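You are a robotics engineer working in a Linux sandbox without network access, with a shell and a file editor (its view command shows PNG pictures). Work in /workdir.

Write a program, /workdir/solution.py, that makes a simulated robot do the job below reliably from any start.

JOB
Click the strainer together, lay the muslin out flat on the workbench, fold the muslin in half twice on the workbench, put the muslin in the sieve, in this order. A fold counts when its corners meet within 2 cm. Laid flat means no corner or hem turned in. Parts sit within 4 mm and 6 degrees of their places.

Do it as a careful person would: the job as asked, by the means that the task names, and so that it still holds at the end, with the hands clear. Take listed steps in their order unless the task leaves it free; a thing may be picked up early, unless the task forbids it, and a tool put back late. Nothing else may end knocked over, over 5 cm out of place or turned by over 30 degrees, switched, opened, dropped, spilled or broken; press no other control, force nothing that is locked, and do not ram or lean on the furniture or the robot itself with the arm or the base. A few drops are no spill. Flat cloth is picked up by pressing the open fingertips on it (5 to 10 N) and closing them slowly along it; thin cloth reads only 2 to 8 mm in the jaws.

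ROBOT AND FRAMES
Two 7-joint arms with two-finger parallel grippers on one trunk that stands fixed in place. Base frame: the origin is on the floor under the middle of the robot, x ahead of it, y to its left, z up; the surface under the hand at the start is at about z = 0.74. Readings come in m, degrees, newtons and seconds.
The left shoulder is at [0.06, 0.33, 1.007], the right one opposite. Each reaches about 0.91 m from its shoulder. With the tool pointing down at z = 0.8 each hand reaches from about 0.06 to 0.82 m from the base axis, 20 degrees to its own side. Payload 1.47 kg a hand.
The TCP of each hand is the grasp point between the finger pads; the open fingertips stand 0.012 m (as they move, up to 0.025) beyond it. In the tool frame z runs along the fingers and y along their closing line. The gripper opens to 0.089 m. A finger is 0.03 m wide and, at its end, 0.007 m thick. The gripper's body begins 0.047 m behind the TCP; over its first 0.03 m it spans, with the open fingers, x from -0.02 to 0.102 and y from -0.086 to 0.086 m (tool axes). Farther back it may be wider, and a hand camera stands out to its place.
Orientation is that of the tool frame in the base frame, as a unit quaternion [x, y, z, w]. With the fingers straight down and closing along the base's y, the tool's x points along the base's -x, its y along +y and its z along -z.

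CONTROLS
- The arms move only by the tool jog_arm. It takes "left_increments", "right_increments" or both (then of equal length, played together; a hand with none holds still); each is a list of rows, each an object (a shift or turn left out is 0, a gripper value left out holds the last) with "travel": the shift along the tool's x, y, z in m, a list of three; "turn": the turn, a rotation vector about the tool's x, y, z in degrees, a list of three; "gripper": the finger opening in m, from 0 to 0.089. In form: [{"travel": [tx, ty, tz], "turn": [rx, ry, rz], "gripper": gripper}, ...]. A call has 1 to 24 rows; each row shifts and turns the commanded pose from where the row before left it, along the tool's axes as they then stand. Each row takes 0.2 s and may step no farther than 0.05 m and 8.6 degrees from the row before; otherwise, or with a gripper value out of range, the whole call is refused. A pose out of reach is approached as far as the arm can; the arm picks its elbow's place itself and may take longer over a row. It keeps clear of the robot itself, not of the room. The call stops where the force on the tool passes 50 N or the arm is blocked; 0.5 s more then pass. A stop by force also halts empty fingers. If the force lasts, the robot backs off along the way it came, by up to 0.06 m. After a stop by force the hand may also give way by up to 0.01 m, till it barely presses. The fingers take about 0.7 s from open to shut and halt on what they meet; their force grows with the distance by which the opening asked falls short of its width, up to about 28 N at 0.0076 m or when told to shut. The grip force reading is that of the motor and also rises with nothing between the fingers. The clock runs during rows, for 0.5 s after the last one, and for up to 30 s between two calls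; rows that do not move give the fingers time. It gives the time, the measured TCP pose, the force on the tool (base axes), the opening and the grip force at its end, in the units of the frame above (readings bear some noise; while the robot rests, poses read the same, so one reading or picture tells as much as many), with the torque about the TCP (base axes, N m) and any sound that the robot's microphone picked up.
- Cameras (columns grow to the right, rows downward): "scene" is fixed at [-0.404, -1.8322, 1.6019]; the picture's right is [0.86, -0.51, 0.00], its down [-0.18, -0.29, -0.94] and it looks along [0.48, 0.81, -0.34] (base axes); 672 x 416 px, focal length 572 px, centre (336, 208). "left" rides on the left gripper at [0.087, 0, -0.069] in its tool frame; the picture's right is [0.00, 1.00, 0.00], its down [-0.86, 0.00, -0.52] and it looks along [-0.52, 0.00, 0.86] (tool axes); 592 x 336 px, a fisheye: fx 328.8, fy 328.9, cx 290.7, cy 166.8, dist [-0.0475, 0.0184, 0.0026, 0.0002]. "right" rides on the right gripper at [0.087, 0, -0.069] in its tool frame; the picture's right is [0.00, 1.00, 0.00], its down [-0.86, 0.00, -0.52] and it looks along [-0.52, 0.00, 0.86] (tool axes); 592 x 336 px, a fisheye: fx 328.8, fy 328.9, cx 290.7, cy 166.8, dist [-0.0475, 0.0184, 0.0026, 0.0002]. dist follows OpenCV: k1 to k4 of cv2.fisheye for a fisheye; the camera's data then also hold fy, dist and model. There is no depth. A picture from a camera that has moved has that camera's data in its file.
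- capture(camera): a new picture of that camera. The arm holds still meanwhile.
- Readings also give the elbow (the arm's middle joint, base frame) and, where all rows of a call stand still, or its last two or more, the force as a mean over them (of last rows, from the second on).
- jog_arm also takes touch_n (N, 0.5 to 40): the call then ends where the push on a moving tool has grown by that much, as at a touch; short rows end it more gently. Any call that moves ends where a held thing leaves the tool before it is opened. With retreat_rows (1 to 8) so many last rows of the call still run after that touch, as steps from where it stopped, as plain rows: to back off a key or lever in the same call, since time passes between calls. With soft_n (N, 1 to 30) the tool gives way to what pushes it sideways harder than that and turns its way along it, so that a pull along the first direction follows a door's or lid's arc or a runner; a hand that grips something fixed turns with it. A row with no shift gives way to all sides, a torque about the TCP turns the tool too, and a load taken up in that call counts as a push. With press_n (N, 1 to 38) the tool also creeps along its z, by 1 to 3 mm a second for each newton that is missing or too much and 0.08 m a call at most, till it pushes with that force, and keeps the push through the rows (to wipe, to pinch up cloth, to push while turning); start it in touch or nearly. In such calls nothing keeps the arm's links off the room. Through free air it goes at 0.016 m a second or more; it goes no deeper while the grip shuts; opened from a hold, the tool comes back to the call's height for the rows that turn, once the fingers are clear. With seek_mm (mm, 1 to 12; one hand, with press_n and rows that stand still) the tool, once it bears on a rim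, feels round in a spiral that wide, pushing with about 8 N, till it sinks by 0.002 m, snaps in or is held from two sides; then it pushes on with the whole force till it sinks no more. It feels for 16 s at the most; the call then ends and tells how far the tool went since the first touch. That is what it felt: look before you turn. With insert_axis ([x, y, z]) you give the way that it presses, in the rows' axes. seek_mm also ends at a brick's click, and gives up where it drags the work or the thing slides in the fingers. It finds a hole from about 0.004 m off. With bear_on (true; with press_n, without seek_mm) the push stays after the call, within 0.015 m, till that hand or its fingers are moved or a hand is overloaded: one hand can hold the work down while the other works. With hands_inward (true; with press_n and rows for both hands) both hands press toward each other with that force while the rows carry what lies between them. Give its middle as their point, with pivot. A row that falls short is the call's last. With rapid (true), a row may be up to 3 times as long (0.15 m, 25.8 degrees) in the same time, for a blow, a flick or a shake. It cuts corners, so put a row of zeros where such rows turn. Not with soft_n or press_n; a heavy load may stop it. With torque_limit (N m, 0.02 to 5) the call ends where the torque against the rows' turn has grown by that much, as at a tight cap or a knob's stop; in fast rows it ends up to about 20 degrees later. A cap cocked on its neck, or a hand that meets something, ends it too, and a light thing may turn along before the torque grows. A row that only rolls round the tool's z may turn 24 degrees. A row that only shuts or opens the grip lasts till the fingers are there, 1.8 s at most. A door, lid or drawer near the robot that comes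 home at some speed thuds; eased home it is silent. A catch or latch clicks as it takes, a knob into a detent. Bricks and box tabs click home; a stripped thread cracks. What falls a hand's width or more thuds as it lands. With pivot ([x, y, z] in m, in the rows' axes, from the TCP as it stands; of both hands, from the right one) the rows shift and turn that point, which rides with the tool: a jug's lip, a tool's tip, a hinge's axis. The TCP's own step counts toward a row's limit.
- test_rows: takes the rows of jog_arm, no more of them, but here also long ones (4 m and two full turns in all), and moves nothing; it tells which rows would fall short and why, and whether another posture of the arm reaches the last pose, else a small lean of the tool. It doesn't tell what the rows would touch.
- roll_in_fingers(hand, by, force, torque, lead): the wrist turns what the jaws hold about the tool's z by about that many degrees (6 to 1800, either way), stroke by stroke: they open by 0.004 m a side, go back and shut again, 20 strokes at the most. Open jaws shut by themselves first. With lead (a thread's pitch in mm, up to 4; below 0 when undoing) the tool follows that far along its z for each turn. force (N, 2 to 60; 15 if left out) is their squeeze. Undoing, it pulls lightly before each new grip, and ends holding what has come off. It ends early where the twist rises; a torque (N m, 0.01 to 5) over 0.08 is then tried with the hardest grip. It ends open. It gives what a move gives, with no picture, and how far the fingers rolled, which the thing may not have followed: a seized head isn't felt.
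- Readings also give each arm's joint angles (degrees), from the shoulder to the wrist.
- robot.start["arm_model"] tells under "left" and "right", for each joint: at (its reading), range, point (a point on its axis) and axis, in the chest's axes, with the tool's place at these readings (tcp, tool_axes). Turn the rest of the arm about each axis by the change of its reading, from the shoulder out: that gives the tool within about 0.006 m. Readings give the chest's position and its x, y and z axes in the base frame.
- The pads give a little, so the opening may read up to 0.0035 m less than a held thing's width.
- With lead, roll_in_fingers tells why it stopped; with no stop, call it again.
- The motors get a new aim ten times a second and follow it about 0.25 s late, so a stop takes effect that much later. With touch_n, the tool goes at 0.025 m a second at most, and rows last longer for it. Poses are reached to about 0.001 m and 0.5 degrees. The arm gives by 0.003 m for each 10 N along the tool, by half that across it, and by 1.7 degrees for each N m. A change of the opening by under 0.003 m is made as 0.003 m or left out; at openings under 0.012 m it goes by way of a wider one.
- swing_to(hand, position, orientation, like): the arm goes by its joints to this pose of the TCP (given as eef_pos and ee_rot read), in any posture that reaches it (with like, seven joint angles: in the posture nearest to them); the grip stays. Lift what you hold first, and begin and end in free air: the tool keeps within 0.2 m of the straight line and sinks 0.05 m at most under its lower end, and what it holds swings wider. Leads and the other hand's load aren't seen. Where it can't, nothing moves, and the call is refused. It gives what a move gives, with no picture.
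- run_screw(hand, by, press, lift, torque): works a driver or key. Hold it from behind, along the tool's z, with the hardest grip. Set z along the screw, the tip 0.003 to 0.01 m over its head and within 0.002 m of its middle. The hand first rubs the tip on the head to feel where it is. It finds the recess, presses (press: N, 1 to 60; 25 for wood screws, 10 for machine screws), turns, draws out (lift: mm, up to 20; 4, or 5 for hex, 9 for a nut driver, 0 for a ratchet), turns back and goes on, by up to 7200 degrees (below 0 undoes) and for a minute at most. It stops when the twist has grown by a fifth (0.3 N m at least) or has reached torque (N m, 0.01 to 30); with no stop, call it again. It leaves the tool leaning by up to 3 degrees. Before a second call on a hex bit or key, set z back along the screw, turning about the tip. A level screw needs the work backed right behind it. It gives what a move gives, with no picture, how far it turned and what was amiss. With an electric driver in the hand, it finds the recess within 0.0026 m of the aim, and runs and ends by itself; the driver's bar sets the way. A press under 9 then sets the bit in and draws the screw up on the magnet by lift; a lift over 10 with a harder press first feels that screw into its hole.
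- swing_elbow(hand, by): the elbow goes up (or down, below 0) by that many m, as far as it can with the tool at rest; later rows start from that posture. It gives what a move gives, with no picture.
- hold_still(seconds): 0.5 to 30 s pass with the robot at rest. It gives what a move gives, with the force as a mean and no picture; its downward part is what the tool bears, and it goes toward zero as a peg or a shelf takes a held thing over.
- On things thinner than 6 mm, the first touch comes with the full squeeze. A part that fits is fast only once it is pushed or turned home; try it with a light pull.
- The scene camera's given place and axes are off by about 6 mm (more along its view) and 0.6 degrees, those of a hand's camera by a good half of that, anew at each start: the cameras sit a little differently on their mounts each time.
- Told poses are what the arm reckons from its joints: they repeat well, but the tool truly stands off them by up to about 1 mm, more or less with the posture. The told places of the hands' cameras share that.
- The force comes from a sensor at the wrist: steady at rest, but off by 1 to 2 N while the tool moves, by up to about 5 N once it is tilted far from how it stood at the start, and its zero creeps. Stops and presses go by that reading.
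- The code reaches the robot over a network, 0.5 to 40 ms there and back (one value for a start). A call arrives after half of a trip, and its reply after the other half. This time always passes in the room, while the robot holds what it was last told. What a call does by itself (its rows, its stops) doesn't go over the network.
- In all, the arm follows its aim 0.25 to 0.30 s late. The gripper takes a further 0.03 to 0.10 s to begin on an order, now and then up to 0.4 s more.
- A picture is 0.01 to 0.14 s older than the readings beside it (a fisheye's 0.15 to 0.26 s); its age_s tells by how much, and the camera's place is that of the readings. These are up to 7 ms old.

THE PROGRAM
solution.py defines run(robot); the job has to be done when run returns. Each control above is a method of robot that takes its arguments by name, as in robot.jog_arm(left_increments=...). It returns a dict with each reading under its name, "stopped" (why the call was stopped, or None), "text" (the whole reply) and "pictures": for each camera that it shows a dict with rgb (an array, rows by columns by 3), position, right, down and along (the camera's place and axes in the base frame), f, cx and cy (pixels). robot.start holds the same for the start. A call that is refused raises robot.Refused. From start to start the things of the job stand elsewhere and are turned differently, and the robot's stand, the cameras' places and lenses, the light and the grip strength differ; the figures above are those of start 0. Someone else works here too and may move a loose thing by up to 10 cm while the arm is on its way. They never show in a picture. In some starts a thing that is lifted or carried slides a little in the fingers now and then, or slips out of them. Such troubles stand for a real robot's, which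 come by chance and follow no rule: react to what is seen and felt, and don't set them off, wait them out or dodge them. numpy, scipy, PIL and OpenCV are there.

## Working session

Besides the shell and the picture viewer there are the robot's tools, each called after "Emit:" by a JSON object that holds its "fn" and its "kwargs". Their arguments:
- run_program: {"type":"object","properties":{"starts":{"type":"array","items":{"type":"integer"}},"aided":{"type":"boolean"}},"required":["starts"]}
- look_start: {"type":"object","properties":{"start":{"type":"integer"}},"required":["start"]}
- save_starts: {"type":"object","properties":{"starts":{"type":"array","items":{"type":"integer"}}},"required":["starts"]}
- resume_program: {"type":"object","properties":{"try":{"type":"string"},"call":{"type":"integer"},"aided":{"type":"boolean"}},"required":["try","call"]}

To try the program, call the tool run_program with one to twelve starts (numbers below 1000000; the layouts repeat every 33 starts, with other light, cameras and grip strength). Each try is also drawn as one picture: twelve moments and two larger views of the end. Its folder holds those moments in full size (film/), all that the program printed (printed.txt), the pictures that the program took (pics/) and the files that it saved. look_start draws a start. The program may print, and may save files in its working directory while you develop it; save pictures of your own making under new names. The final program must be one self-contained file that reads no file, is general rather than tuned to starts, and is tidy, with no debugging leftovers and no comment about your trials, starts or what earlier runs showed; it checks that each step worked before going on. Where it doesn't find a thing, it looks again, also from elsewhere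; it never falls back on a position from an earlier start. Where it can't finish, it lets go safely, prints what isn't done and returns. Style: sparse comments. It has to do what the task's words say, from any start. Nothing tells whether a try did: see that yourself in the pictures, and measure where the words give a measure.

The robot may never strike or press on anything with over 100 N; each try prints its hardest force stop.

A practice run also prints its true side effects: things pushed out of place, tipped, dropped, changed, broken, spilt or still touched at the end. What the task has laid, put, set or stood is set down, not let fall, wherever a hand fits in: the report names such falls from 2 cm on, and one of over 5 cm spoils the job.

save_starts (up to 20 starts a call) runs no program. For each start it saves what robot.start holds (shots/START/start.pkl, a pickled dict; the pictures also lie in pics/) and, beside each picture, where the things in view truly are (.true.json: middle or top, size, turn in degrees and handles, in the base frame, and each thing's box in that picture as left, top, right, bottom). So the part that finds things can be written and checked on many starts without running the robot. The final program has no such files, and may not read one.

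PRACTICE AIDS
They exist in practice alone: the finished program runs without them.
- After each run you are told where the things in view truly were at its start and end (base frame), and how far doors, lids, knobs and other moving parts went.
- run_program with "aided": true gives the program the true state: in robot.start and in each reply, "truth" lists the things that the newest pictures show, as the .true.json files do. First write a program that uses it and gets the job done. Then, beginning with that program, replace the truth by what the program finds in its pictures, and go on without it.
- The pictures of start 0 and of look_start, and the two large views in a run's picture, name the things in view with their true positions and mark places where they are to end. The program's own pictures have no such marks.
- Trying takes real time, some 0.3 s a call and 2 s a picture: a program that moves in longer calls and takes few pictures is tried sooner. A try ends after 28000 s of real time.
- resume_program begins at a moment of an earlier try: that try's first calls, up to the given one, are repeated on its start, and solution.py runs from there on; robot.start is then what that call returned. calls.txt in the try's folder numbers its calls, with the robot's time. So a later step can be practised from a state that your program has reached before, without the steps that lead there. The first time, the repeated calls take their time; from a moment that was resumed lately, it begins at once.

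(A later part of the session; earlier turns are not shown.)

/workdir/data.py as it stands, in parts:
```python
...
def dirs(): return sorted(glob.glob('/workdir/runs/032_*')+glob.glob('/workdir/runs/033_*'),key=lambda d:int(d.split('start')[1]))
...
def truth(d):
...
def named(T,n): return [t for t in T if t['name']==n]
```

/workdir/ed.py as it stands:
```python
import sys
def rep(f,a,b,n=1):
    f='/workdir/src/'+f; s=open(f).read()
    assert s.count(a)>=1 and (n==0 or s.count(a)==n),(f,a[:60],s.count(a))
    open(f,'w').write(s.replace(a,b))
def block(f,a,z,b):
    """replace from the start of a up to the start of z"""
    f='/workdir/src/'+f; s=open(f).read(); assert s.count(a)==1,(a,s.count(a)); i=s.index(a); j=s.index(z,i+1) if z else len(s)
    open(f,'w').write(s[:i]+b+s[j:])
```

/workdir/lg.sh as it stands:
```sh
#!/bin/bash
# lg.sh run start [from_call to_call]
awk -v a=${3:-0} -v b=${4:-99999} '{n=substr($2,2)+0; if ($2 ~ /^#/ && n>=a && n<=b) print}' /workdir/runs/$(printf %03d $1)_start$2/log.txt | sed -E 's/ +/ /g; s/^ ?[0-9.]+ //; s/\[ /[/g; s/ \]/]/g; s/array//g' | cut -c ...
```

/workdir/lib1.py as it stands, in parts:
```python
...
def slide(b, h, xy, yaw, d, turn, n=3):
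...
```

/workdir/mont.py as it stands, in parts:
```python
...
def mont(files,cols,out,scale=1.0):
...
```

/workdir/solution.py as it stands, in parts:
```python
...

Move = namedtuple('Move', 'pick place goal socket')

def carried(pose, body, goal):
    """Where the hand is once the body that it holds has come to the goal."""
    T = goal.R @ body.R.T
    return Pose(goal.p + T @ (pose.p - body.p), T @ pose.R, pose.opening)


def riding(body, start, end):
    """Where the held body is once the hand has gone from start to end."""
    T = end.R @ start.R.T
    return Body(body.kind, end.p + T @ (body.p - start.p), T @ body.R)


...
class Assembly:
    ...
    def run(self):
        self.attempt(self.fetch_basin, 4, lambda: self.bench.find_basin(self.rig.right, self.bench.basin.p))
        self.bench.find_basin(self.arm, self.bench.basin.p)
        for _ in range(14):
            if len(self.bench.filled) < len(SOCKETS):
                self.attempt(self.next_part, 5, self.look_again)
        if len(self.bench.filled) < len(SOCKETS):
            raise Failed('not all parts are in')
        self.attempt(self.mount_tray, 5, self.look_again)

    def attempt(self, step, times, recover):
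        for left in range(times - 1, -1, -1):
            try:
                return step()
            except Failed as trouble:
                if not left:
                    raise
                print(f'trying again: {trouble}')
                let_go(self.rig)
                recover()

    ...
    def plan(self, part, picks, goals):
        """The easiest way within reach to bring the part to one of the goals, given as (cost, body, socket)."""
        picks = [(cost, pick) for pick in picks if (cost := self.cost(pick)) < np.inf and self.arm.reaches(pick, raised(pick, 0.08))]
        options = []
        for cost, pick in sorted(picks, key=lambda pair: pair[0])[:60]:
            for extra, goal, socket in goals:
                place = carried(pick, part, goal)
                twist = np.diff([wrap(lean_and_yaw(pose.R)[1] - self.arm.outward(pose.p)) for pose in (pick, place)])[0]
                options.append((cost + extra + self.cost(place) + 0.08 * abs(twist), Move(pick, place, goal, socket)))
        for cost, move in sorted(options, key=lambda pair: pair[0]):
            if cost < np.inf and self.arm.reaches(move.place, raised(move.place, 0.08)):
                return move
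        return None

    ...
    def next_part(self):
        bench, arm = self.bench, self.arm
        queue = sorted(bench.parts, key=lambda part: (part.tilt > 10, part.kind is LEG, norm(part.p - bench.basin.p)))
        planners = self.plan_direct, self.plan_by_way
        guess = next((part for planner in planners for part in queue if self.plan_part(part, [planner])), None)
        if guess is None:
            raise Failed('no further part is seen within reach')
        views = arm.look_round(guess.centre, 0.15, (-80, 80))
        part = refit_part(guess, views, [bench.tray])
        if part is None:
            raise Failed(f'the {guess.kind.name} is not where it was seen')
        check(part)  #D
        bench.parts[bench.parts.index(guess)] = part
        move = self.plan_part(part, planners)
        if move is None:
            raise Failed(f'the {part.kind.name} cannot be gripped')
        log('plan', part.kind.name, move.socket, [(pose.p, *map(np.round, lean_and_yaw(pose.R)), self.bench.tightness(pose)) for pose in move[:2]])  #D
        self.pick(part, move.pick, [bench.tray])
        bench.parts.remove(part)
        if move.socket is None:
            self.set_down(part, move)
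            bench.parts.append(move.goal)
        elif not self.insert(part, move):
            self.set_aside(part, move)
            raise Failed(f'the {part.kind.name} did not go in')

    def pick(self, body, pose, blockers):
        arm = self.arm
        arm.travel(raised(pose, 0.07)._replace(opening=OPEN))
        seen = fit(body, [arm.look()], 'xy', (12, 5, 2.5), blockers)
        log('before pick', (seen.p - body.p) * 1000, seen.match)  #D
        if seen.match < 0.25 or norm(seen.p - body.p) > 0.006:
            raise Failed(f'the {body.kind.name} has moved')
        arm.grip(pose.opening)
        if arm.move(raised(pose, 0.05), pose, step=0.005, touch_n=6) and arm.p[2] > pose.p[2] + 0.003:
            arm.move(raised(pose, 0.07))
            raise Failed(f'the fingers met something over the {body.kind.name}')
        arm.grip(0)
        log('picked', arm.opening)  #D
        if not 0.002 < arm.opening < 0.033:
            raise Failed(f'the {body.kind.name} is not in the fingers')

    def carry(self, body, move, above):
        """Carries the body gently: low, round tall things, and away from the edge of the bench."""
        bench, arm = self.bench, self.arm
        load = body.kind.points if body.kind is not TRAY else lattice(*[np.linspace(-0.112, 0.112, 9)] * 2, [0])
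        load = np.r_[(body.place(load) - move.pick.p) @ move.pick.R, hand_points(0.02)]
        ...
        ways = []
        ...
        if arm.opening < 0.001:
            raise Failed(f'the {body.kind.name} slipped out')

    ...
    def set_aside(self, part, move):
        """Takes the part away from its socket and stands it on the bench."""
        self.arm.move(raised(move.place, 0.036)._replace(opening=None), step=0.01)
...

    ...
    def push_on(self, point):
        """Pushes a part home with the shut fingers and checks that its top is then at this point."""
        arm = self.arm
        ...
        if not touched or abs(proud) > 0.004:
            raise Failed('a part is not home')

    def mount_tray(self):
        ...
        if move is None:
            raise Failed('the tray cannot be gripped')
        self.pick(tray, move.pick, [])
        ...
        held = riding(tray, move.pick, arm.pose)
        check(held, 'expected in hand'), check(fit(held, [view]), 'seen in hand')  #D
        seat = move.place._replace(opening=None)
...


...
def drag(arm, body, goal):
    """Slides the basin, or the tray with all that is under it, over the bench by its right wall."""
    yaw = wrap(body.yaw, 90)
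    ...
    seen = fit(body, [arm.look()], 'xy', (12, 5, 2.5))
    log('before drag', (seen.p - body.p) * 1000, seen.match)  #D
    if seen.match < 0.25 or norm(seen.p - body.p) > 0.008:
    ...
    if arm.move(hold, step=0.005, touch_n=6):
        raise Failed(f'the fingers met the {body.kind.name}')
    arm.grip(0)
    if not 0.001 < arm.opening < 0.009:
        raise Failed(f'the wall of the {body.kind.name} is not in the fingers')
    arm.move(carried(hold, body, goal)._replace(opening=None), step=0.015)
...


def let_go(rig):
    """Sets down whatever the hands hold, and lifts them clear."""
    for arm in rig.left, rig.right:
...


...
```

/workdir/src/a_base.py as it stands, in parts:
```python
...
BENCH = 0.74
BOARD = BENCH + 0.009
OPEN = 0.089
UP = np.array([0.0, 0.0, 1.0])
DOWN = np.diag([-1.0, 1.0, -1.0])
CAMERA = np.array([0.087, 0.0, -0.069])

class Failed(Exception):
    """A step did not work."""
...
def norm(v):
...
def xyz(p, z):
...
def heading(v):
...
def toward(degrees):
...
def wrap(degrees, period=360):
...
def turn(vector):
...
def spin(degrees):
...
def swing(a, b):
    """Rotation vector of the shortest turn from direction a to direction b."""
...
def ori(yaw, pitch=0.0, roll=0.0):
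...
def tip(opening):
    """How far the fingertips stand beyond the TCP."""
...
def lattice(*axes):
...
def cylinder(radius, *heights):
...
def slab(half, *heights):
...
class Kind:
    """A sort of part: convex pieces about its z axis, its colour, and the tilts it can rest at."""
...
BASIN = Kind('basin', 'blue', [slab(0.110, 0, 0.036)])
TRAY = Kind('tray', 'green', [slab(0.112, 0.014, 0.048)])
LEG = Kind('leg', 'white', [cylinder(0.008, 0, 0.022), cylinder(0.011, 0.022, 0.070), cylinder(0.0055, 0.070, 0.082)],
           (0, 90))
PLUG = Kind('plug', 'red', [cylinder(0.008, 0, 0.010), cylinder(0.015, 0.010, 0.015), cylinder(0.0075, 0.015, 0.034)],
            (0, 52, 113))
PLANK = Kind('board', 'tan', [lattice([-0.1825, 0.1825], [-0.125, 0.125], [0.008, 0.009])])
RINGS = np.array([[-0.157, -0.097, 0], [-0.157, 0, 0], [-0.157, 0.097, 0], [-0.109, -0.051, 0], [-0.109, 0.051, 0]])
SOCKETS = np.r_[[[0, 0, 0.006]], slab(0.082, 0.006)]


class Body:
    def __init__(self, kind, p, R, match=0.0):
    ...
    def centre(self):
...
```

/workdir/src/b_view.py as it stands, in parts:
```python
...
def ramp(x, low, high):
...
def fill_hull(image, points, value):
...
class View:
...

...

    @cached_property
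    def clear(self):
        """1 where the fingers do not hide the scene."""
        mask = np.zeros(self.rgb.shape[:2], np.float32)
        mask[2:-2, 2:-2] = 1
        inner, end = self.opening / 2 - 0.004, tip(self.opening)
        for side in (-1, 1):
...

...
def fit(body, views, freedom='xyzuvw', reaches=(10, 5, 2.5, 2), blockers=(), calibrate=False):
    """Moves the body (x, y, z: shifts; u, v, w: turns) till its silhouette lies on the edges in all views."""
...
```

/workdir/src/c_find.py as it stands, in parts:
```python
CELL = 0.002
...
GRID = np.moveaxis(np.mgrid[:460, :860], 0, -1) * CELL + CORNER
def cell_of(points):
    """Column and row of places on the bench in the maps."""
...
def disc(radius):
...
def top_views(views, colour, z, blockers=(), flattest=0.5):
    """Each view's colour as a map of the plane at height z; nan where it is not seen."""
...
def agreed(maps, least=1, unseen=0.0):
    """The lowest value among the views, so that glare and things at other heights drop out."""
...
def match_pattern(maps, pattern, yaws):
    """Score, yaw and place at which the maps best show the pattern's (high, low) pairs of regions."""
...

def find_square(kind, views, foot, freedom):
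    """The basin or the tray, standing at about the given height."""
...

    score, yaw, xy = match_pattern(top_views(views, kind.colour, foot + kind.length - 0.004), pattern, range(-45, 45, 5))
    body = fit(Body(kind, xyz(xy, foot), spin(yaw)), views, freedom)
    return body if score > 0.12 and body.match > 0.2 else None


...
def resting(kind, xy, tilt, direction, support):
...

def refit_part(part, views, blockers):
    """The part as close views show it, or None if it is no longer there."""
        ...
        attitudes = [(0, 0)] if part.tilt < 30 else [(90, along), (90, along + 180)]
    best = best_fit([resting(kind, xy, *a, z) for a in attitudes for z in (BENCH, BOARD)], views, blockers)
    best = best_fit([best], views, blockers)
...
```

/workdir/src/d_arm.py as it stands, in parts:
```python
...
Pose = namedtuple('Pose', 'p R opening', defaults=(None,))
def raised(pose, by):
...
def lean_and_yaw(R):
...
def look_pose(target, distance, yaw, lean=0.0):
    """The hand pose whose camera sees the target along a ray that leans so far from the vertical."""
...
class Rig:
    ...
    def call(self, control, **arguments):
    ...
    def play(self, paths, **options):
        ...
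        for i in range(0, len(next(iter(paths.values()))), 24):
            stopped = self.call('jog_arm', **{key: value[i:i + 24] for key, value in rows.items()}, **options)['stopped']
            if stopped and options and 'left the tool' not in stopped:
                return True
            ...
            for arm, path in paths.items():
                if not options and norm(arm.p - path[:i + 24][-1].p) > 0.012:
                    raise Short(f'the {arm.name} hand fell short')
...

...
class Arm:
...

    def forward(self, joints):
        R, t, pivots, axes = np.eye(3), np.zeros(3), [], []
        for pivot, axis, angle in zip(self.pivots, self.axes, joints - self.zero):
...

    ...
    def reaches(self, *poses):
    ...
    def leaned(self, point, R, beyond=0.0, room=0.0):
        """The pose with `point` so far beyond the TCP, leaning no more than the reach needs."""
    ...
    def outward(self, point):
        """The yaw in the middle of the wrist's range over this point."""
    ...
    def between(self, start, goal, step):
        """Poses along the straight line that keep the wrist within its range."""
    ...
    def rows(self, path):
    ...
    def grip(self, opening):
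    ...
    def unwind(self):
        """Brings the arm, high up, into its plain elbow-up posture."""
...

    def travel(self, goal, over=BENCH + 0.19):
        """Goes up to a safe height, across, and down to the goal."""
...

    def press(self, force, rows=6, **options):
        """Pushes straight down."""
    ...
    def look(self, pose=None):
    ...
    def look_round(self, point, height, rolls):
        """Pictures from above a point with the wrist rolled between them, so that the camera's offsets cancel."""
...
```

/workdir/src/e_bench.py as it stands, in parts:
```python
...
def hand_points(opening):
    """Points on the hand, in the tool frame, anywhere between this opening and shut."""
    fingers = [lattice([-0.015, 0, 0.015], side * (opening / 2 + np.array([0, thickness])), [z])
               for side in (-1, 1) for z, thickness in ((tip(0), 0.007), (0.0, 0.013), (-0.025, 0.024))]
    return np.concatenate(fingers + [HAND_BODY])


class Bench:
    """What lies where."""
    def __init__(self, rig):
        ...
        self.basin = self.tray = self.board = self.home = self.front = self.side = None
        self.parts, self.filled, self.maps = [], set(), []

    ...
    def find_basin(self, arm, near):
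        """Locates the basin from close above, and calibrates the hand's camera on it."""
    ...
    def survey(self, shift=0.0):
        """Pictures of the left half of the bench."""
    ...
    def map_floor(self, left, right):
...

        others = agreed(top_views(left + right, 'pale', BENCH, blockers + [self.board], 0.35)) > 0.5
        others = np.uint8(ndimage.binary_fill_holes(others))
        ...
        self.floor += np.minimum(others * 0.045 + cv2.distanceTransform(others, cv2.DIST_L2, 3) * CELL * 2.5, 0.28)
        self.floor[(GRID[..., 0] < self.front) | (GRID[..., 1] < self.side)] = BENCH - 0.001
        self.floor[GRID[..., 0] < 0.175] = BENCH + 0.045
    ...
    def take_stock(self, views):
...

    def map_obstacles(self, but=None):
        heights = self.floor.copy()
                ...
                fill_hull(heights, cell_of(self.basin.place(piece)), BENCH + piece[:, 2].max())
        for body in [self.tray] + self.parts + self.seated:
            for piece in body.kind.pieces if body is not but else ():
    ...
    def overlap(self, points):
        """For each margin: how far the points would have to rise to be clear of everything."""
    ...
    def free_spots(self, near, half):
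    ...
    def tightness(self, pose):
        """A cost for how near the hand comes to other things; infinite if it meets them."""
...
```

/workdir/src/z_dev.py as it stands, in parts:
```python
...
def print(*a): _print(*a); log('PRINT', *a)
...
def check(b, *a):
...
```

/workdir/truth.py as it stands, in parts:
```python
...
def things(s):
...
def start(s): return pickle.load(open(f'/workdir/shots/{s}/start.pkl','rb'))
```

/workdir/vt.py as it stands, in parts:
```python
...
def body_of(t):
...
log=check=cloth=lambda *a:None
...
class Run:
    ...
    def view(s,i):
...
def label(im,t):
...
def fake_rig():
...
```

```bash
cd /workdir && for s in 1 7 12 29 5; do ./lg.sh 35 $s | grep 'at hover\|m 0.00 in hand\|first stop\|light press\|pressed' | grep -v tray | sed -E 's/#[0-9]+ //; s/CHECK basin.*err (\[[^]]*\]).*yaw (\S+) m (\S+) at hover/\nB\1 \2 \3/; s/CHECK (leg|plug).*err (\[[^]]*\]) tilt (\S+).*/\1\2\3/; s/first stop \[\S+ \S+ (\S+)\]/f \1/; s/light press \[\S+ \S+ (\S+)\]/l \1/; s/([0-9]\.[0-9])[0-9]+/\1/g' | tr '\n' ' ' | sed 's/ B\[/\nB[/g'; done; echo; ./lg.sh 35 7 30 40 | grep leg;  ./lg.sh 35 29 30 40 | grep leg
```

```text
B[-0.1 0.9 0.] -0.0 1.0 plug[-0.4 1.4 -0.2]0/1 f 7.7 l 4.2 False pressed [0.8 -0.2 -0.3] True 
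B[-0.2 3.4 0.] -0.0 0.9 leg[0.2 0.7 0.5]0/1 f 20.1 l 1.6 False pressed [0.0 -0.8 0.5] True 
B[0.3 1. 0.] -0.6 0.9 leg[0.5 0.2 0.8]0/0 f 2.1 pressed [0.2 -0.5 0.8] True 
B[-0.5 -0.2 0.] -0.6 1.0 leg[-0.4 0.8 0.6]0/1 f 1.6 pressed [0.0 -1.5 0.5] True 
B[0.1 -0. 0.] -0.6 0.9 leg[0.3 -0.8 -0.7]0/1 f 0.4 pressed [1.0 -0.2 -0.9] True f 6.8 f 10.6 f 11.2 
B[1. -3.5 0.] 0.4 0.9 plug[0.3 -0.9 0.1]0/1 f 8.3 l 5.1 False pressed [1.6 4.7 0.7] True 
B[0. -0.4 0.] 0.2 1.0 leg[0.3 -0.5 0.3]0/0 f 1.4 pressed [1.0 -0.5 0.5] True 
B[-0.5 0.2 0.] 0.6 1.0 leg[0. -0.1 3.2]0/0 f 4.6 pressed [0.6 -1.6 3.4] True 
B[1.1 0.3 0.] 0.5 1.0 leg[0. 0.1 0.5]0/0 f 1.7 pressed [0.7 -0.8 0.3] True 
B[-5.4 -0.6 0.] 0.3 0.6 leg[0.3 -0.3 0.3]0/0 f 22.3 l 22.3 False pressed [4.1 -1.3 0.5] True f 0.2 
B[-0.6 0.7 0.] -0.0 0.6 leg[-1.1 0.1 0.7]0/0 f 2.1 pressed [0.9 -1.6 1.0] True 
B[-0.4 0.5 0.] 0.0 0.8 leg[-1.3 0.1 1.7]0/0 f 18.9 l 2.6 False pressed [0.8 -1.3 1.4] True 
B[1.3 0.7 0.] 0.1 1.0 leg[-0.3 -0.2 -0.5]0/0 f 1.1 pressed [0.1 -0.2 -0.1] True 
B[0.7 -0.4 0.] -0.1 1.0 leg[0.4 0.4 0.]0/0 f 1.4 pressed [1.0 -1.0 0.1] True 
B[-3.4 -0.3 0.] 0.1 0.9 leg[0.4 -0.1 -0.2]0/0 f 18.8 l 0.9 False pressed [1.2 -1.3 0.0] True 
B[-0.6 -0.3 0.] 0.6 1.0 leg[-0.4 -0.5 0.5]0/0 f 2.0 pressed [1.1 -0.7 0.5] True 
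B[-1.4 -0.8 0.] 0.0 0.9 plug[-1.3 -0.2 -0.1]0/1 f 7.3 l 4.8 False pressed [0.9 -0.8 -0.2] True 
B[-1.1 0.3 0.] -0.1 0.8 leg[-0.6 -0.6 0.2]0/0 f 1.7 pressed [0.2 -1.0 -0.0] True 
B[-8.7 9.1 0.] -0.3 0.8 leg[-0.5 -0.7 0.3]0/1 f 22.1 l 22.1 False pressed [2.9 4.1 22.0] False 
B[-1. 0.5 0.] -0.2 0.7 leg[-0.5 0.5 1.2]0/0 f 2.1 pressed [0.6 -0.0 0.6] True 
B[-0.7 -2.5 0.] 0.0 0.9 leg[-0.7 -0.6 1.2]0/0 f 2.4 pressed [0.6 0.0 0.6] True 
#38 CHECK leg [0.563 -0.208 0.751] err [227.3 -458.2 -39.] tilt 90/0 m 1.34
#38 CHECK leg [0.315 0.4 0.79] err [1.5 1.1 0.] tilt 0/0 m 1.34
#38 CHECK leg [0.282 0.351 0.79] err [1.1 0.6 0.] tilt 0/0 m 1.26
#38 CHECK leg [0.337 0.251 0.79] err [1. 0.8 0.] tilt 0/0 m 1.21
#38 CHECK leg [0.267 0.267 0.751] err [-3.3 -0.6 -0.1] tilt 90/90 m 1.45
#38 CHECK leg [0.597 0.32 0.79] err [0.1 -0.1 0.] tilt 0/0 m 1.44
#38 CHECK leg [0.351 0.365 0.79] err [-0.9 -0.6 0.] tilt 0/0 m 1.31
#38 CHECK leg [0.585 -0.203 0.751] err [-11.8 -522.5 -39.] tilt 90/0 m 0.85
```

```bash
cd /workdir && cat > t13.py <<'E'
from vt import *
ims=[]
for s in (1,7,4,12,20,18):
    r=Run(35,s); v=r.view(17)
    f=v.pale+4*v.greenish
    ims+= [label(v.rgb[::-1,::-1,::-1].astype(np.uint8)[60:,100:-100],s)]+[cv2.applyColorMap(np.uint8(np.clip(g*255/1.0+64,0,255)),cv2.COLORMAP_TURBO)[::-1,::-1][60:,100:-100] for g in (v.pale,f)]
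mont(ims,6,'tmp/m.jpg',0.8)
E
python3 t13.py
```

```text
(no output)
```

View /workdir/tmp/m.jpg

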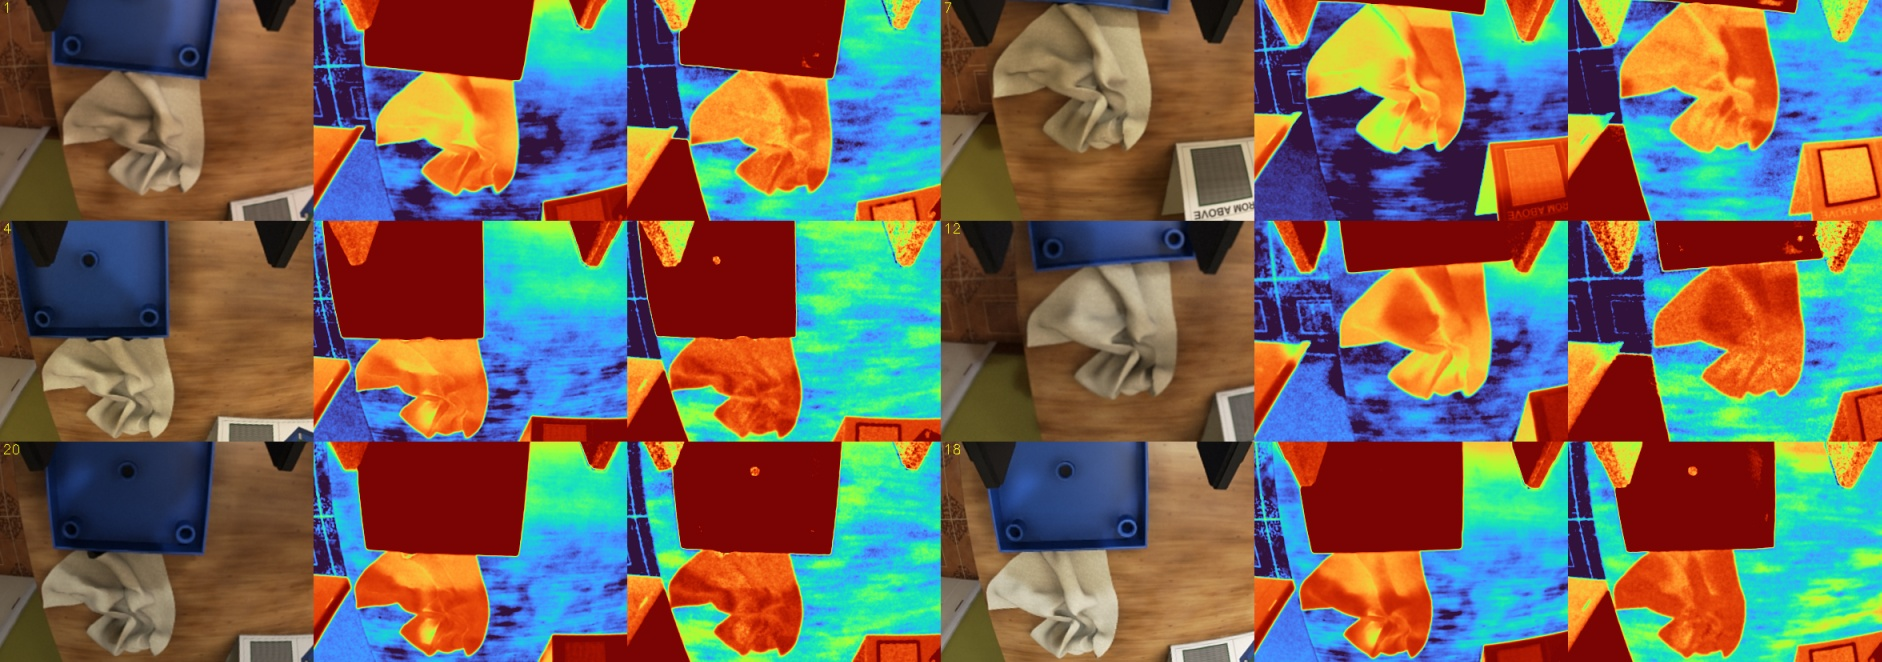

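```bash
cd /workdir && cat > src/f_build.py <<'E'
# ---------------------------------------------------------------- the strainer

Move = namedtuple('Move', 'pick place goal socket')


def carried(pose, body, goal):
    """Where the hand is once the body that it holds has come to the goal."""
    T = goal.R @ body.R.T
    return Pose(goal.p + T @ (pose.p - body.p), T @ pose.R, pose.opening)


def riding(body, start, end):
    """Where the held body is once the hand has gone from start to end."""
    T = end.R @ start.R.T
    return Body(body.kind, end.p + T @ (body.p - start.p), T @ body.R)


def holds(part, heights, width, depth, normal, yaws, pitches, slack=0.016):
    """Hand poses about points on the part's axis, with the fingertips so deep beyond them."""
    for height, yaw, pitch in lattice(heights, yaws, pitches):
        R = ori(yaw, pitch)
        sine, cosine = R[:, 0] @ normal, -R[:, 2] @ normal
        if cosine > (0.5 if normal is UP else 0.85):
            x = -0.012 * sine
            z = tip(width) - (depth - (0.015 - abs(x)) * abs(sine)) / cosine
            yield Pose(part.place([0, 0, height]) - R @ [x, 0, z], R, min(width + slack, OPEN))


def grasps(part):
    """Holds that are exact enough to put the part into its socket."""
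    if part.tilt < 10:
        turns = range(0, 360, 15), (0, 12, 24, -12)
    else:
        turns = heading(part.axis) + np.array([0, 180]), (-18, -10, 0, 15, 30, 38, 45, 52, 58)
    if part.kind is LEG:
        shape = ([0.052], 0.022, 0.018, part.axis) if part.tilt < 45 else ([0.048], 0.022, 0.0085, UP)
    else:
        shape = ([0.027], 0.015, 0.008, part.axis) if part.tilt < 70 else ([0.0125], 0.030, 0.009, UP)
    return list(holds(part, *shape, *turns))


def rough_grasps(part):
    """Holds that only serve to get a fallen part out of a tight place."""
    across, pitches = heading(part.axis) + np.array([0, 180]), (-18, -10, 0, 15, 30)
    if part.kind is PLUG:
        return list(holds(part, [0.016], 0.034, 0.007, UP, across[0] + np.arange(0, 360, 30), pitches, 0.010))
    return [*holds(part, (0.020, 0.034, 0.048, 0.060, 0.072), 0.022, 0.005, UP, across, pitches, 0.009),
            *holds(part, [0.041], 0.082, 0.005, UP, across + 90, pitches)]


class Assembly:
    """The right hand brings the basin to the middle and watches it; the left one clicks the parts into it."""

    def __init__(self, rig, bench):
        self.rig, self.bench, self.arm = rig, bench, rig.left
        self.reference = None

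    def run(self):
        bench = self.bench
        attempt(self.rig, self.fetch_basin, 4, lambda: bench.find_basin(self.rig.right, bench.basin.p))
        attempt(self.rig, lambda: self.locate_basin(calibrate=True), 3)
        for _ in range(16):
            if len(bench.filled) < len(SOCKETS):
                attempt(self.rig, self.next_part, 6, self.look_again)
        if len(bench.filled) < len(SOCKETS):
            raise Failed('not all parts are in')
        attempt(self.rig, self.mount_tray, 6, self.look_again)

    def look_again(self):
        bench = self.bench
        for shift in np.roll((0, -0.14, 0.15), bench.searches):
            views = bench.survey(shift) + [self.rig.right.look()]
            views += [self.arm.look(look_pose(xyz(bench.basin.p, BENCH), 0.40, yaw, -10)) for yaw in (70, 180)]
            trays = [find_square(TRAY, views, foot, 'xyzuvw') for foot in (BOARD, BENCH + 0.045, BENCH + 0.08)]
            bench.tray = max(filter(None, trays), key=lambda tray: tray.match, default=bench.tray)
            if norm(bench.tray.p - bench.basin.p) > 0.2:
                bench.basin = find_square(BASIN, views[-3:], BENCH, 'xyw') or bench.basin
            bench.take_stock(views)
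            if len(bench.parts) + len(bench.filled) == len(SOCKETS) and any(trays):
                break
            bench.searches += 1
        if norm(bench.tray.p - bench.basin.p) > 0.2:
            self.locate_basin()

    def locate_basin(self, calibrate=False):
        """Measures the basin from above and notes how the watching camera sees it there."""
        bench, watcher = self.bench, self.rig.right
        before = find_square(BASIN, [watcher.look(look_pose(bench.basin.p, 0.47, 270, -40))], BENCH, 'xyw')
        if calibrate or not before:
            bench.find_basin(self.arm, (before or bench.basin).p)
        else:
            bench.basin = find_square(BASIN, self.arm.look_round(before.p, 0.20, (-85, 85)), BENCH, 'xyw') or before
        after = find_square(BASIN, [watcher.look()], BENCH, 'xyw')
        check(bench.basin), after and check(after, 'watched')  #D
        if not before or not after or norm(after.p - before.p) > 0.002:
            raise Failed('the basin does not stand still in sight')
        self.reference = after, bench.basin

    def watched_basin(self):
        """The basin as the watching camera shows it now."""
        seen = find_square(BASIN, [self.rig.right.look()], BENCH, 'xyw', [self.arm.hand()] + self.bench.seated)
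        if not seen:
            return None
        watched, measured = self.reference
        return Body(BASIN, seen.p + measured.p - watched.p, spin(seen.yaw + measured.yaw - watched.yaw), seen.match)

    def room_for_basin(self):
        """How far toward the left hand the basin can slide."""
        bench = self.bench
        bench.map_obstacles(but=bench.basin)
        ahead = lattice(np.linspace(-0.115, 0.115, 24), [0.120, 0.130], [0.004])
        goal = np.array([bench.front + 0.135, min(bench.basin.p[1], 0.03), BENCH])
        while bench.overlap(ahead + goal)[-1] < 0 and goal[1] < 0.03:
            goal[1] += 0.005
        return Body(BASIN, goal, np.eye(3))

    def fetch_basin(self):
        goal = self.room_for_basin()
        park(self.arm)
        drag(self.rig.right, self.bench.basin, goal)
        self.bench.basin = goal

    def cost(self, pose):
        lean, yaw = lean_and_yaw(pose.R)
        wrist = pose.p - pose.R[:, 2] * WRIST
        if wrist[0] < 0.14 or wrist[1] < self.bench.basin.p[1] - 0.15:
            return np.inf
        return self.bench.tightness(pose) + 0.5 * norm(lean) + 0.3 * max(0, abs(wrap(yaw - self.arm.outward(pose.p))) - 110)

    def usable(self, poses):
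        """The poses that the hand can take, with their costs, the easiest first."""
        rated = sorted(((self.cost(pose), pose) for pose in poses), key=lambda pair: pair[0])
        return [(cost, pose) for cost, pose in rated if cost < np.inf and self.arm.reaches(pose, raised(pose, 0.08))]

    def plan(self, part, picks, goals):
        """The easiest way within reach to bring the part to one of the goals, given as (cost, body, socket)."""
        options = []
        for cost, pick in picks[:60]:
            for extra, goal, socket in goals:
                place = carried(pick, part, goal)
                twist = np.diff([wrap(lean_and_yaw(pose.R)[1] - self.arm.outward(pose.p)) for pose in (pick, place)])[0]
                options.append((cost + extra + self.cost(place) + 0.08 * abs(twist), Move(pick, place, goal, socket)))
        options.sort(key=lambda pair: pair[0])
        return next((m for cost, m in options if cost < np.inf and self.arm.reaches(m.place, raised(m.place, 0.08))), None)

    def plan_direct(self, part):
        places = self.bench.basin.place(SOCKETS)
        sockets = [0] if part.kind is PLUG else [i for i in (1, 3, 2, 4) if i not in self.bench.filled]
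        upright = turn(swing(part.axis, UP)) @ part.R
        picks = self.usable(grasps(part)) if part.tilt < 100 else []
        for choice in [[i] for i in sockets] if part.tilt < 10 else [sockets]:
            goals = [(0, Body(part.kind, places[i], spin(a) @ upright), i) for i in choice for a in range(0, 360, 15)]
            if move := self.plan(part, picks, goals):
                return move
        return None

    def plan_by_way(self, part):
        """Puts the part down again, where and how it can then go straight in if that is possible."""
        tilt = max(t for t in part.kind.rests if t <= 90)
        spots = self.bench.free_spots(part.centre, 0.6 * part.kind.length)
        picks = self.usable(grasps(part))
        for spot in spots[:30:2] if picks else ():
            goals = [laid(part, spot, tilt, direction) for direction in range(0, 360, 30)]
            goals = [(self.cost(onward.pick), goal, None) for goal in goals if (onward := self.plan_direct(goal))]
            if move := self.plan(part, picks, goals):
                return move
        tilt = min(part.kind.rests, key=lambda rest: abs(rest - part.tilt))
        spots = sorted((p for p in spots if norm(p - part.centre) > 0.05), key=lambda p: abs(norm(p - self.arm.shoulder) - 0.6))
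        goals = [(0, laid(part, spot, tilt, direction), None) for spot in spots[:3] for direction in range(0, 360, 30)]
        return self.plan(part, picks or self.usable(rough_grasps(part)), goals)

    def plan_part(self, part, planners):
        self.bench.map_obstacles(but=part)
        return next(filter(None, (planner(part) for planner in planners)), None)

    def choose_part(self):
        bench = self.bench
        queue = sorted(bench.parts, key=lambda part: (part.tilt > 10, part.kind is LEG, norm(part.p - bench.basin.p)))
        planners = self.plan_direct, self.plan_by_way
        return next((part for planner in planners for part in queue if self.plan_part(part, [planner])), None)

    def next_part(self):
        bench, arm = self.bench, self.arm
        if self.room_for_basin().p[1] > bench.basin.p[1] + 0.04:
            self.fetch_basin()
            self.locate_basin()
        guess = self.choose_part()
        if guess is None:
            raise Failed('no further part is seen within reach')
        arm.loosen()
        part = refit_part(guess, arm.look_round(guess.centre, 0.15, (-80, 80)), [bench.tray], bench.supports(guess))
        if part is None:
            raise Failed(f'the {guess.kind.name} is not where it was seen')
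        check(part)  #D
        bench.parts[bench.parts.index(guess)] = part
        gaps = norm((bench.basin.place(SOCKETS) - part.p)[:, :2])
        if gaps.min() < 0.004 and part.tilt < 10 and (part.kind is LEG) == (gaps.argmin() > 0):
            bench.parts.remove(part)
            self.push_on(xyz(part.p, BENCH + SOCKETS[0, 2] + part.kind.length))
            return bench.filled.add(gaps.argmin())
        move = self.plan_part(part, [self.plan_direct, self.plan_by_way])
        if move is None:
            raise Failed(f'the {part.kind.name} cannot be gripped')
        log('plan', part.kind.name, move.socket, [(pose.p, round(norm(lean_and_yaw(pose.R)[0])), round(lean_and_yaw(pose.R)[1]), self.bench.tightness(pose)) for pose in move[:2]])  #D
        self.pick(part, move.pick, [bench.tray])
        bench.parts.remove(part)
        if move.socket is None:
            self.set_down(part, move)
            bench.parts.append(move.goal)
        else:
            self.insert(part, move)

    def pick(self, body, pose, blockers):
        arm = self.arm
        arm.travel(raised(pose, 0.07)._replace(opening=OPEN))
        seen = fit(body, [arm.look()], 'xy', (12, 5, 2.5), blockers)
        log('before pick', (seen.p - body.p) * 1000, seen.match)  #D
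        if seen.match < 0.22 or norm(seen.p - body.p) > 0.006:
            raise Failed(f'the {body.kind.name} has moved')
        arm.grip(pose.opening)
        if arm.move(raised(pose, 0.05), pose, step=0.005, touch_n=6) and arm.p[2] > pose.p[2] + 0.003:
            arm.move(raised(pose, 0.07))
            raise Failed(f'the fingers met something over the {body.kind.name}')
        arm.grip(0)
        log('picked', arm.opening)  #D
        if not arm.holding:
            raise Failed(f'the {body.kind.name} is not in the fingers')

    def carry(self, body, move, above):
        """Carries the body gently: low, round tall things, and away from the edge of the bench."""
        bench, arm = self.bench, self.arm
        load = body.kind.points if body.kind is not TRAY else lattice(*[np.linspace(-0.112, 0.112, 12)] * 2, [0])
        load = np.r_[(body.place(load) - move.pick.p) @ move.pick.R, hand_points(0.02)]
        straight = arm.between(move.pick, move.place._replace(opening=None), 0.012)
        sideways = np.cross(UP, move.place.p - move.pick.p)
        sideways /= max(norm(sideways), 0.25)
        phase = np.linspace(0, np.pi, len(straight))
        ways = []
        for bow, skew in lattice(np.linspace(-0.15, 0.15, 11), np.linspace(-0.06, 0.06, 5)):
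            aside = bow * np.sin(phase) + skew * np.sin(2 * phase)
            path = [pose._replace(p=pose.p + sideways * by) for pose, by in zip(straight, aside)]
            lift = np.array([max(bench.overlap(load @ pose.R.T + pose.p)[2] + 0.014, 0.012) for pose in path])
            places = np.array([pose.p for pose in path])
            brink = 1 + 6 * ramp(bench.front - places[:, 0], -0.16, -0.02) + 50 * ramp(bench.front - places[:, 0], -0.04, 0)
            lift[0], lift[-1] = max(lift[0], arm.p[2] - move.pick.p[2]), max(lift[-1], above)
            lift = ndimage.maximum_filter1d(lift, 5, mode='nearest')
            ways.append((((lift + 0.01) * brink)[1:] @ norm(np.diff(places, axis=0)), list(map(raised, path, lift))))
        ways.sort(key=lambda way: way[0])
        path = next((path for _, path in ways if arm.reaches(*path[2:-2:2])), ways[0][1])
        log('carry', [(pose.p * 1000).round().astype(int).tolist() for pose in path[::4]])  #D
        arm.move(*path, raised(straight[-1], above), step=0.018)
        if not arm.holding:
            raise Failed(f'the {body.kind.name} slipped out')

    def release(self, pose):
        self.arm.grip(pose.opening)
        self.arm.move(raised(self.arm.pose, 0.075), step=0.025)

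    def set_down(self, body, move):
        self.carry(body, move, 0.012)
        self.arm.move(raised(move.place, -0.004)._replace(opening=None), step=0.002, touch_n=3)
        self.release(move.place)

    def set_aside(self, move):
        """Takes the part away from its socket and stands it on the bench."""
        self.arm.move(raised(move.place, 0.036)._replace(opening=None), step=0.01)
        for spot in self.bench.free_spots(np.array([0.58, 0.3, BENCH]), 0.035):
            goals = [(0, Body(move.goal.kind, xyz(spot, BENCH), spin(a) @ move.goal.R), None) for a in range(0, 360, 30)]
            if aside := self.plan(move.goal, [(0, move.place)], goals):
                return self.set_down(move.goal, aside)

    def bring(self, body, move, above):
        """Carries the body over its place on the basin, and follows the basin if that has shifted."""
        bench = self.bench
        for _ in range(4):
            self.carry(body, move, above)
            basin = self.watched_basin() or bench.basin
            check(basin, 'watched at hover'), check(riding(body, move.pick, self.arm.pose), 'in hand')  #D
            place = carried(move.place, bench.basin, basin)
            body, move = move.goal, Move(move.place, place, riding(move.goal, move.place, place), move.socket)
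            bench.basin = basin
            bench.map_obstacles(but=bench.tray if body.kind is TRAY else None)
            if norm(move.place.p - move.pick.p) < 0.008:
                break
        return move

    def insert(self, part, move):
        arm, rig = self.arm, self.rig
        move = self.bring(part, move, 0.036)
        seat = move.place._replace(opening=None)
        rig.snapped = False
        arm.move(raised(seat, 0.028 if part.kind is LEG else 0.016), step=0.01)
        arm.move(seat, step=0.003, touch_n=4)
        log('first stop', (arm.p - seat.p) * 1000)  #D
        if arm.p[2] > seat.p[2] + 0.012:
            arm.press(9, 8)
        if arm.p[2] < seat.p[2] + 0.012 and not rig.snapped:
            arm.press(18, 8)
        if arm.p[2] > seat.p[2] + 0.005 and not rig.snapped:
            log('seek from', (arm.p - seat.p) * 1000)  #D
            arm.press(18, seek_mm=6)
        log('pressed', (arm.p - seat.p) * 1000, rig.snapped)  #D
        if arm.p[2] > seat.p[2] + 0.006 and not rig.snapped:
            self.set_aside(move)
            raise Failed(f'the {part.kind.name} did not go in')
        self.release(move.place)
        if not rig.snapped:
            self.push_on((self.watched_basin() or self.bench.basin).place(SOCKETS[move.socket]) + UP * part.kind.length)
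        self.bench.filled.add(move.socket)

    def push_on(self, point, over=BENCH + 0.19):
        """Pushes a part home with the shut fingers and checks that its top is then at this point."""
        arm = self.arm
        pose = arm.leaned(point, ori(self.bench.basin.yaw + 90), tip(0), 0.06)
        arm.travel(raised(pose, 0.04)._replace(opening=0), over)
        if touched := arm.move(raised(pose, -0.006), step=0.004, touch_n=4):
            arm.press(22, 8)
        proud = arm.p[2] - pose.p[2]
        log('push_on', touched, round(proud, 4), self.rig.snapped)  #D
        arm.move(raised(arm.pose, 0.055), step=0.015)
        if not touched or abs(proud) > 0.004:
            raise Failed('a part is not home')

    def mount_tray(self):
        bench, arm = self.bench, self.arm
        arm.loosen()
        views = arm.look_round(xyz(bench.tray.p, BOARD), 0.25, (-85, 85))
        tray = bench.tray = find_square(TRAY, views, bench.tray.p[2], 'xyzuvw') or bench.tray
        check(tray)  #D
        self.rig.snapped = False
        if norm(tray.p - bench.basin.p - UP * TRAY_SEAT) > 0.007 or abs(wrap(tray.yaw - bench.basin.yaw, 90)) > 3:
            self.put_tray_on(tray)
        for corner in SOCKETS[[2, 1, 3, 4]]:
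            self.push_on(bench.tray.place(xyz(corner * 0.93, MESH)), BENCH + 0.16)
        if not self.rig.snapped:
            raise Failed('the tray did not click')

    def put_tray_on(self, tray):
        bench, arm = self.bench, self.arm
        bench.map_obstacles(but=tray)
        picks = [Pose(tray.place(toward(a) * 0.11 + UP * 0.048), tray.R @ ori(a + flip, pitch), 0.03)
                 for a in range(0, 360, 90) for flip in (90, -90) for pitch in (0, 15)]
        goals = [(0, Body(TRAY, bench.basin.p + UP * TRAY_SEAT, spin(a) @ bench.basin.R), None) for a in range(0, 360, 90)]
        move = self.plan(tray, self.usable(picks), goals)
        if move is None:
            raise Failed('the tray cannot be gripped')
        self.pick(tray, move.pick, [])
        move = self.bring(tray, move, 0.026)
        held = riding(move.goal, move.place, arm.pose)
        seen = fit(held, [arm.look(), self.rig.right.look()], reaches=(14, 7, 3, 2))
        check(seen, 'seen in hand')  #D
        if seen.match > 0.5 and norm(seen.place(SOCKETS) - held.place(SOCKETS)).max() > 0.004:
            held = seen
        seat = carried(arm.pose, held, move.goal)
        arm.move(raised(seat, 0.020), step=0.004)
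        arm.move(seat, step=0.003, touch_n=5)
        log('tray stop', (arm.p - seat.p) * 1000)  #D
        self.release(move.place)
        bench.tray = move.goal


def laid(part, spot, tilt, direction):
    """The part resting on the bench at this spot, turned no more than that takes."""
    goal = resting(part.kind, spot, tilt, direction, BENCH + 0.001)
    level = turn(np.cross(UP, toward(heading(part.axis))) * (tilt - part.tilt))
    return Body(part.kind, goal.p, spin(direction - heading(part.axis)) @ level @ part.R)


def park(arm):
    arm.travel(Pose(np.array([0.36, arm.shoulder[1] * 1.3, BENCH + 0.26]), ori(180), OPEN))


def drag(arm, body, goal):
    """Slides the basin, or the tray with all that is under it, over the bench by its right wall."""
    yaw = wrap(body.yaw, 90)
    body = Body(body.kind, body.p, spin(yaw))
    wall = body.kind.points[-1] * [0, -1, 1] + [0, 0.002, 0.008]
    for pitch in (0, 15, -15):
        hold = Pose(body.place(wall), ori(180 + yaw, pitch), 0.036)
        if arm.reaches(hold, carried(hold, body, goal)):
            break
    arm.travel(raised(hold, 0.09)._replace(opening=OPEN))
    seen = fit(body, [arm.look()], 'xy', (12, 5, 2.5))
    log('before drag', (seen.p - body.p) * 1000, seen.match)  #D
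    if seen.match < 0.25 or norm(seen.p - body.p) > 0.008:
        raise Failed(f'the {body.kind.name} has moved')
    arm.move(raised(hold, 0.026))
    if arm.move(hold, step=0.005, touch_n=6):
        raise Failed(f'the fingers met the {body.kind.name}')
    arm.grip(0)
    if not arm.holding or arm.opening > 0.009:
        raise Failed(f'the wall of the {body.kind.name} is not in the fingers')
    arm.move(carried(hold, body, goal)._replace(opening=None), step=0.015)
    arm.grip(hold.opening)
    arm.move(raised(arm.pose, 0.08))


def let_go(rig):
    """Sets down whatever the hands hold, and lifts them clear."""
    for arm in rig.left, rig.right:
        if arm.holding:
            arm.move(raised(arm.pose, BENCH + 0.027 - arm.p[2]), step=0.005, touch_n=3)
        if arm.p[2] < BENCH + 0.19:
            arm.grip(min(OPEN, arm.opening + 0.014))
            arm.move(raised(arm.pose, 0.08), step=0.02)


def attempt(rig, step, times, recover=None):
    """Does the step; after a failure it lets go, recovers and tries again."""
    for turn_number in range(times):
        try:
            if turn_number:
                let_go(rig)
                recover and recover()
            return step()
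        except Failed as trouble:
            if turn_number == times - 1:
                raise
            print(f'trying again: {trouble}')


E
python3 - <<'E'
from ed import *
rep('a_base.py',"CAMERA = np","WRIST = 0.247\nCAMERA = np")
rep('a_base.py',"slab(0.082, 0.006)]\n","slab(0.082, 0.006)]\nTRAY_SEAT = 0.076\nMESH = 0.018\n")
rep('a_base.py',"RINGS = ","""HAND = Kind('hand', None, [lattice([-0.02, 0.02], [-0.06, 0.06], [-0.05, 0.03]), cylinder(0.075, -0.12, -0.32),
                           lattice([-0.03, 0.125], [-0.095, 0.095], [-0.04, -0.13])])
RINGS = """)
rep('d_arm.py',"* 0.247","* WRIST")
rep('d_arm.py',"""            stopped = self.call('jog_arm', **{key: value[i:i + 24] for key, value in rows.items()}, **options)['stopped']
""","""            reply = self.call('jog_arm', **{key: value[i:i + 24] for key, value in rows.items()}, **options)
            stopped = reply['stopped']
""")
rep('d_arm.py',"if not options and norm(arm.p - path[:i + 24][-1].p) > 0.012:","if 'out of reach' in reply['text'] and norm(arm.p - path[:i + 24][-1].p) > 0.008:")
rep('d_arm.py',"""
    def forward(""","""    holding = property(lambda self: 0.0008 < self.opening < 0.086 and self.rig.read[self.name + '_grip_force'] > 8)

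    def hand(self):
        return Body(HAND, self.p, self.R)

    def forward(""")
rep('d_arm.py',"    def travel(self",'''    def loosen(self):
        if abs(self.joints[0]) > 110:
            self.unwind()

    def travel(self''')
rep('c_find.py',"def find_square(kind, views, foot, freedom):","def find_square(kind, views, foot, freedom, blockers=()):")
rep('c_find.py',"""    score, yaw, xy = match_pattern(top_views(views, kind.colour, foot + kind.length - 0.004), pattern, range(-45, 45, 5))
    body = fit(Body(kind, xyz(xy, foot), spin(yaw)), views, freedom)""","""    maps = top_views(views, kind.colour, foot + kind.length - 0.004, blockers)
    score, yaw, xy = match_pattern(maps, pattern, range(-45, 45, 5))
    body = fit(Body(kind, xyz(xy, foot), spin(yaw)), views, freedom, (14, 8, 4, 2.5, 2), blockers)""")
rep('c_find.py',"def refit_part(part, views, blockers):","def refit_part(part, views, blockers, supports):")
rep('c_find.py',"for z in (BENCH, BOARD)]","for z in supports]")
rep('b_view.py',"""    @cached_property
    def tone(""","""    @cached_property
    def cloth(self):
        return ramp(self.pale + 2 * self.greenish, 0.15, 0.50)

    @cached_property
    def tone(""")
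rep('e_bench.py',"self.parts, self.filled, self.maps = [], set(), []","self.parts, self.filled, self.maps, self.searches = [], set(), [], 0")
block('e_bench.py',"        others = agreed(","        self.floor[(GRID[..., 0] < self.front) |",'''        def large(colour):
            mask = agreed(top_views(left + right, colour, BENCH, blockers + [self.board], 0.35)) > 0.5
            mask = np.uint8(ndimage.binary_fill_holes(mask) & (GRID[..., 0] > self.front + 0.1))
            return mask & cv2.dilate(cv2.erode(mask, disc(0.03)), disc(0.08))

        self.floor += np.minimum(large('cloth') * 0.06 + cv2.distanceTransform(large('pale'), cv2.DIST_L2, 3) * CELL * 2.5, 0.28)
''')
rep('e_bench.py',"    def map_obstacles(",'''    def supports(self, part):
        """The heights that the part may be resting on."""
        inside = np.abs((part.centre - self.basin.p) @ self.basin.R)[:2].max() < 0.11
        return (BENCH + 0.005,) if inside else (BENCH, BOARD)

    def map_obstacles(''')
rep('e_bench.py',"[self.tray] + self.parts + self.seated:","[self.tray] + self.parts + (self.seated if but is not self.basin else []):")
rep('e_bench.py',"((tip(0), 0.007),","((tip(max(opening - 0.016, 0)), 0.007),")
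rep('e_bench.py',"anywhere between this opening and shut","as it closes from this opening on a part")
E
cat > t14.py <<'E'
from vt import *
from truth import things
import sys
def setup(s):
    T=things(s)
    for d in dirs():
        if int(d.split('start')[1])%33==s: T=truth(d)
    rig=fake_rig(); b=Bench(rig); m=named(T,'muslin')[0]['centre']; b.front=round(m[0]-0.37,2)-0.01; b.side=m[1]-0.163
    b.basin=b.home=body_of(named(T,'catch basin')[0]); b.tray=body_of(named(T,'mesh tray')[0])
    B=named(T,'strainer board')[0]; b.board=Body(PLANK,xyz(B['centre'],BENCH),spin(B['yaw']+90))
    b.floor[GRID[...,0]>b.front+0.47]=1.0; b.floor[norm(GRID-m[:2])<0.14]=0.8
    b.floor[GRID[...,0]<b.front]=BENCH-0.001; b.floor[GRID[..., 0] < 0.175] = BENCH + 0.045
    fill_hull(b.floor, cell_of(b.board.place(PLANK.points)), BOARD)
    for ring in b.board.place(RINGS): fill_hull(b.floor, cell_of(ring + cylinder(0.017, 0)), BENCH + 0.023)
    b.parts=[body_of(t) for t in T if t['name'] in('stand leg','drain plug')]
    return Assembly(rig,b)
def solve(A):
    b=A.bench; out=[]
    for _ in range(12):
        if not b.parts: break
        g=A.room_for_basin()
        if g.p[1]>b.basin.p[1]+0.04: b.basin=g; out.append('y%.2f'%g.p[1])
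        p=A.choose_part()
        if p is None: out.append('STUCK %s'%[(q.kind.name,q.centre.round(3),round(q.tilt),round(heading(q.axis))) for q in b.parts]); break
        m=A.plan_part(p,[A.plan_direct,A.plan_by_way]); b.parts.remove(p)
        t=max(b.tightness(m.pick),b.tightness(m.place))
        out.append('%s%s>%s'%(p.kind.name[0],round(p.tilt) or '',m.socket if m.socket is not None else m.goal.centre[:2].round(2))+('(%d,%d)'%tuple(norm(lean_and_yaw(q.R)[0]) for q in m[:2]) if p.tilt>10 else '')+('!' if t>100 else ''))
        if m.socket is None: b.parts.append(m.goal)
        else: b.filled.add(m.socket)
    return out
if __name__=='__main__':
  for s in eval(sys.argv[1]):
    t=time.time()
    try: A=setup(s)
    except IndexError: continue
    print(s,*solve(A),'%.0fs'%(time.time()-t),flush=True)
E
(timeout 550 python3 t14.py 'range(0,33,2)' > tmp/a.txt 2>&1 &  timeout 550 python3 t14.py 'range(1,33,2)' > tmp/b.txt 2>&1; wait); cat tmp/a.txt tmp/b.txt
```

```text
0 y0.03 p>0 l>1 l>3 l>2 l>4 5s
2 y0.03 p>0 l>1 l>3 l>2 l90>4(10,80) 5s
4 l>1 l90>3(10,80) p>[0.5  0.64] p>[0.47 0.67] p>[0.5  0.64] p>[0.47 0.67] p>[0.5  0.64] p>[0.47 0.67] p>[0.5  0.64] p>[0.47 0.67] p>[0.5  0.64] p>[0.47 0.67] 188s
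6 y0.03 p>0 l>1 l>3 l90>2(10,80) l90>4(10,80) 5s
1 y-0.01 p>0 l>1 l>3 l>2 l90>4(38,51)! 5s
3 y0.03 p>0 l>1 l>3 l>2 l90>4(18,72)! 5s
5 y-0.07 p>0 l>1 l>3 l90>2(9,80) l90>[0.53 0.53](14,15) y0.00 l90>4(18,72)! 8s
7 y0.03 p>0 l>1 l>3 l>2 l>4 6s
9 y0.03 p>0 l>1 l>3 l>2 l>4 6s
11 y0.01 p>0 l>1 l>3 l>2 l>4 6s
13 y0.00 p>0 l>1 l>3 l>2 l90>4(18,71)! 5s
15 y-0.05 p>0 l>1 l>3 l>2 l>4 5s
17 y0.03 p>0 l>1 l>3 l>2 l90>4(58,31)! 6s
19 y0.01 p>0 l>1 l>3 l>2 l>4 5s
21 y-0.07 p>0 l>1 l>3 l>2 l>4 7s
23 y0.03 p>0 l>1 l>3 l>2 l>4 6s
25 y0.02 p>0 l>1 l>3 l>2 l90>4(18,72)! 6s
27 y0.03 p>0 l>1 l>3 l>2 l>4 6s
29 y0.03 l>1 l>3 l>2 l90>4(18,72)! p52>[0.5  0.64](17,17)! p52>0(45,7) 4s
31 y0.03 p>0 l>1 l>3 l>2 l>4 8s
```

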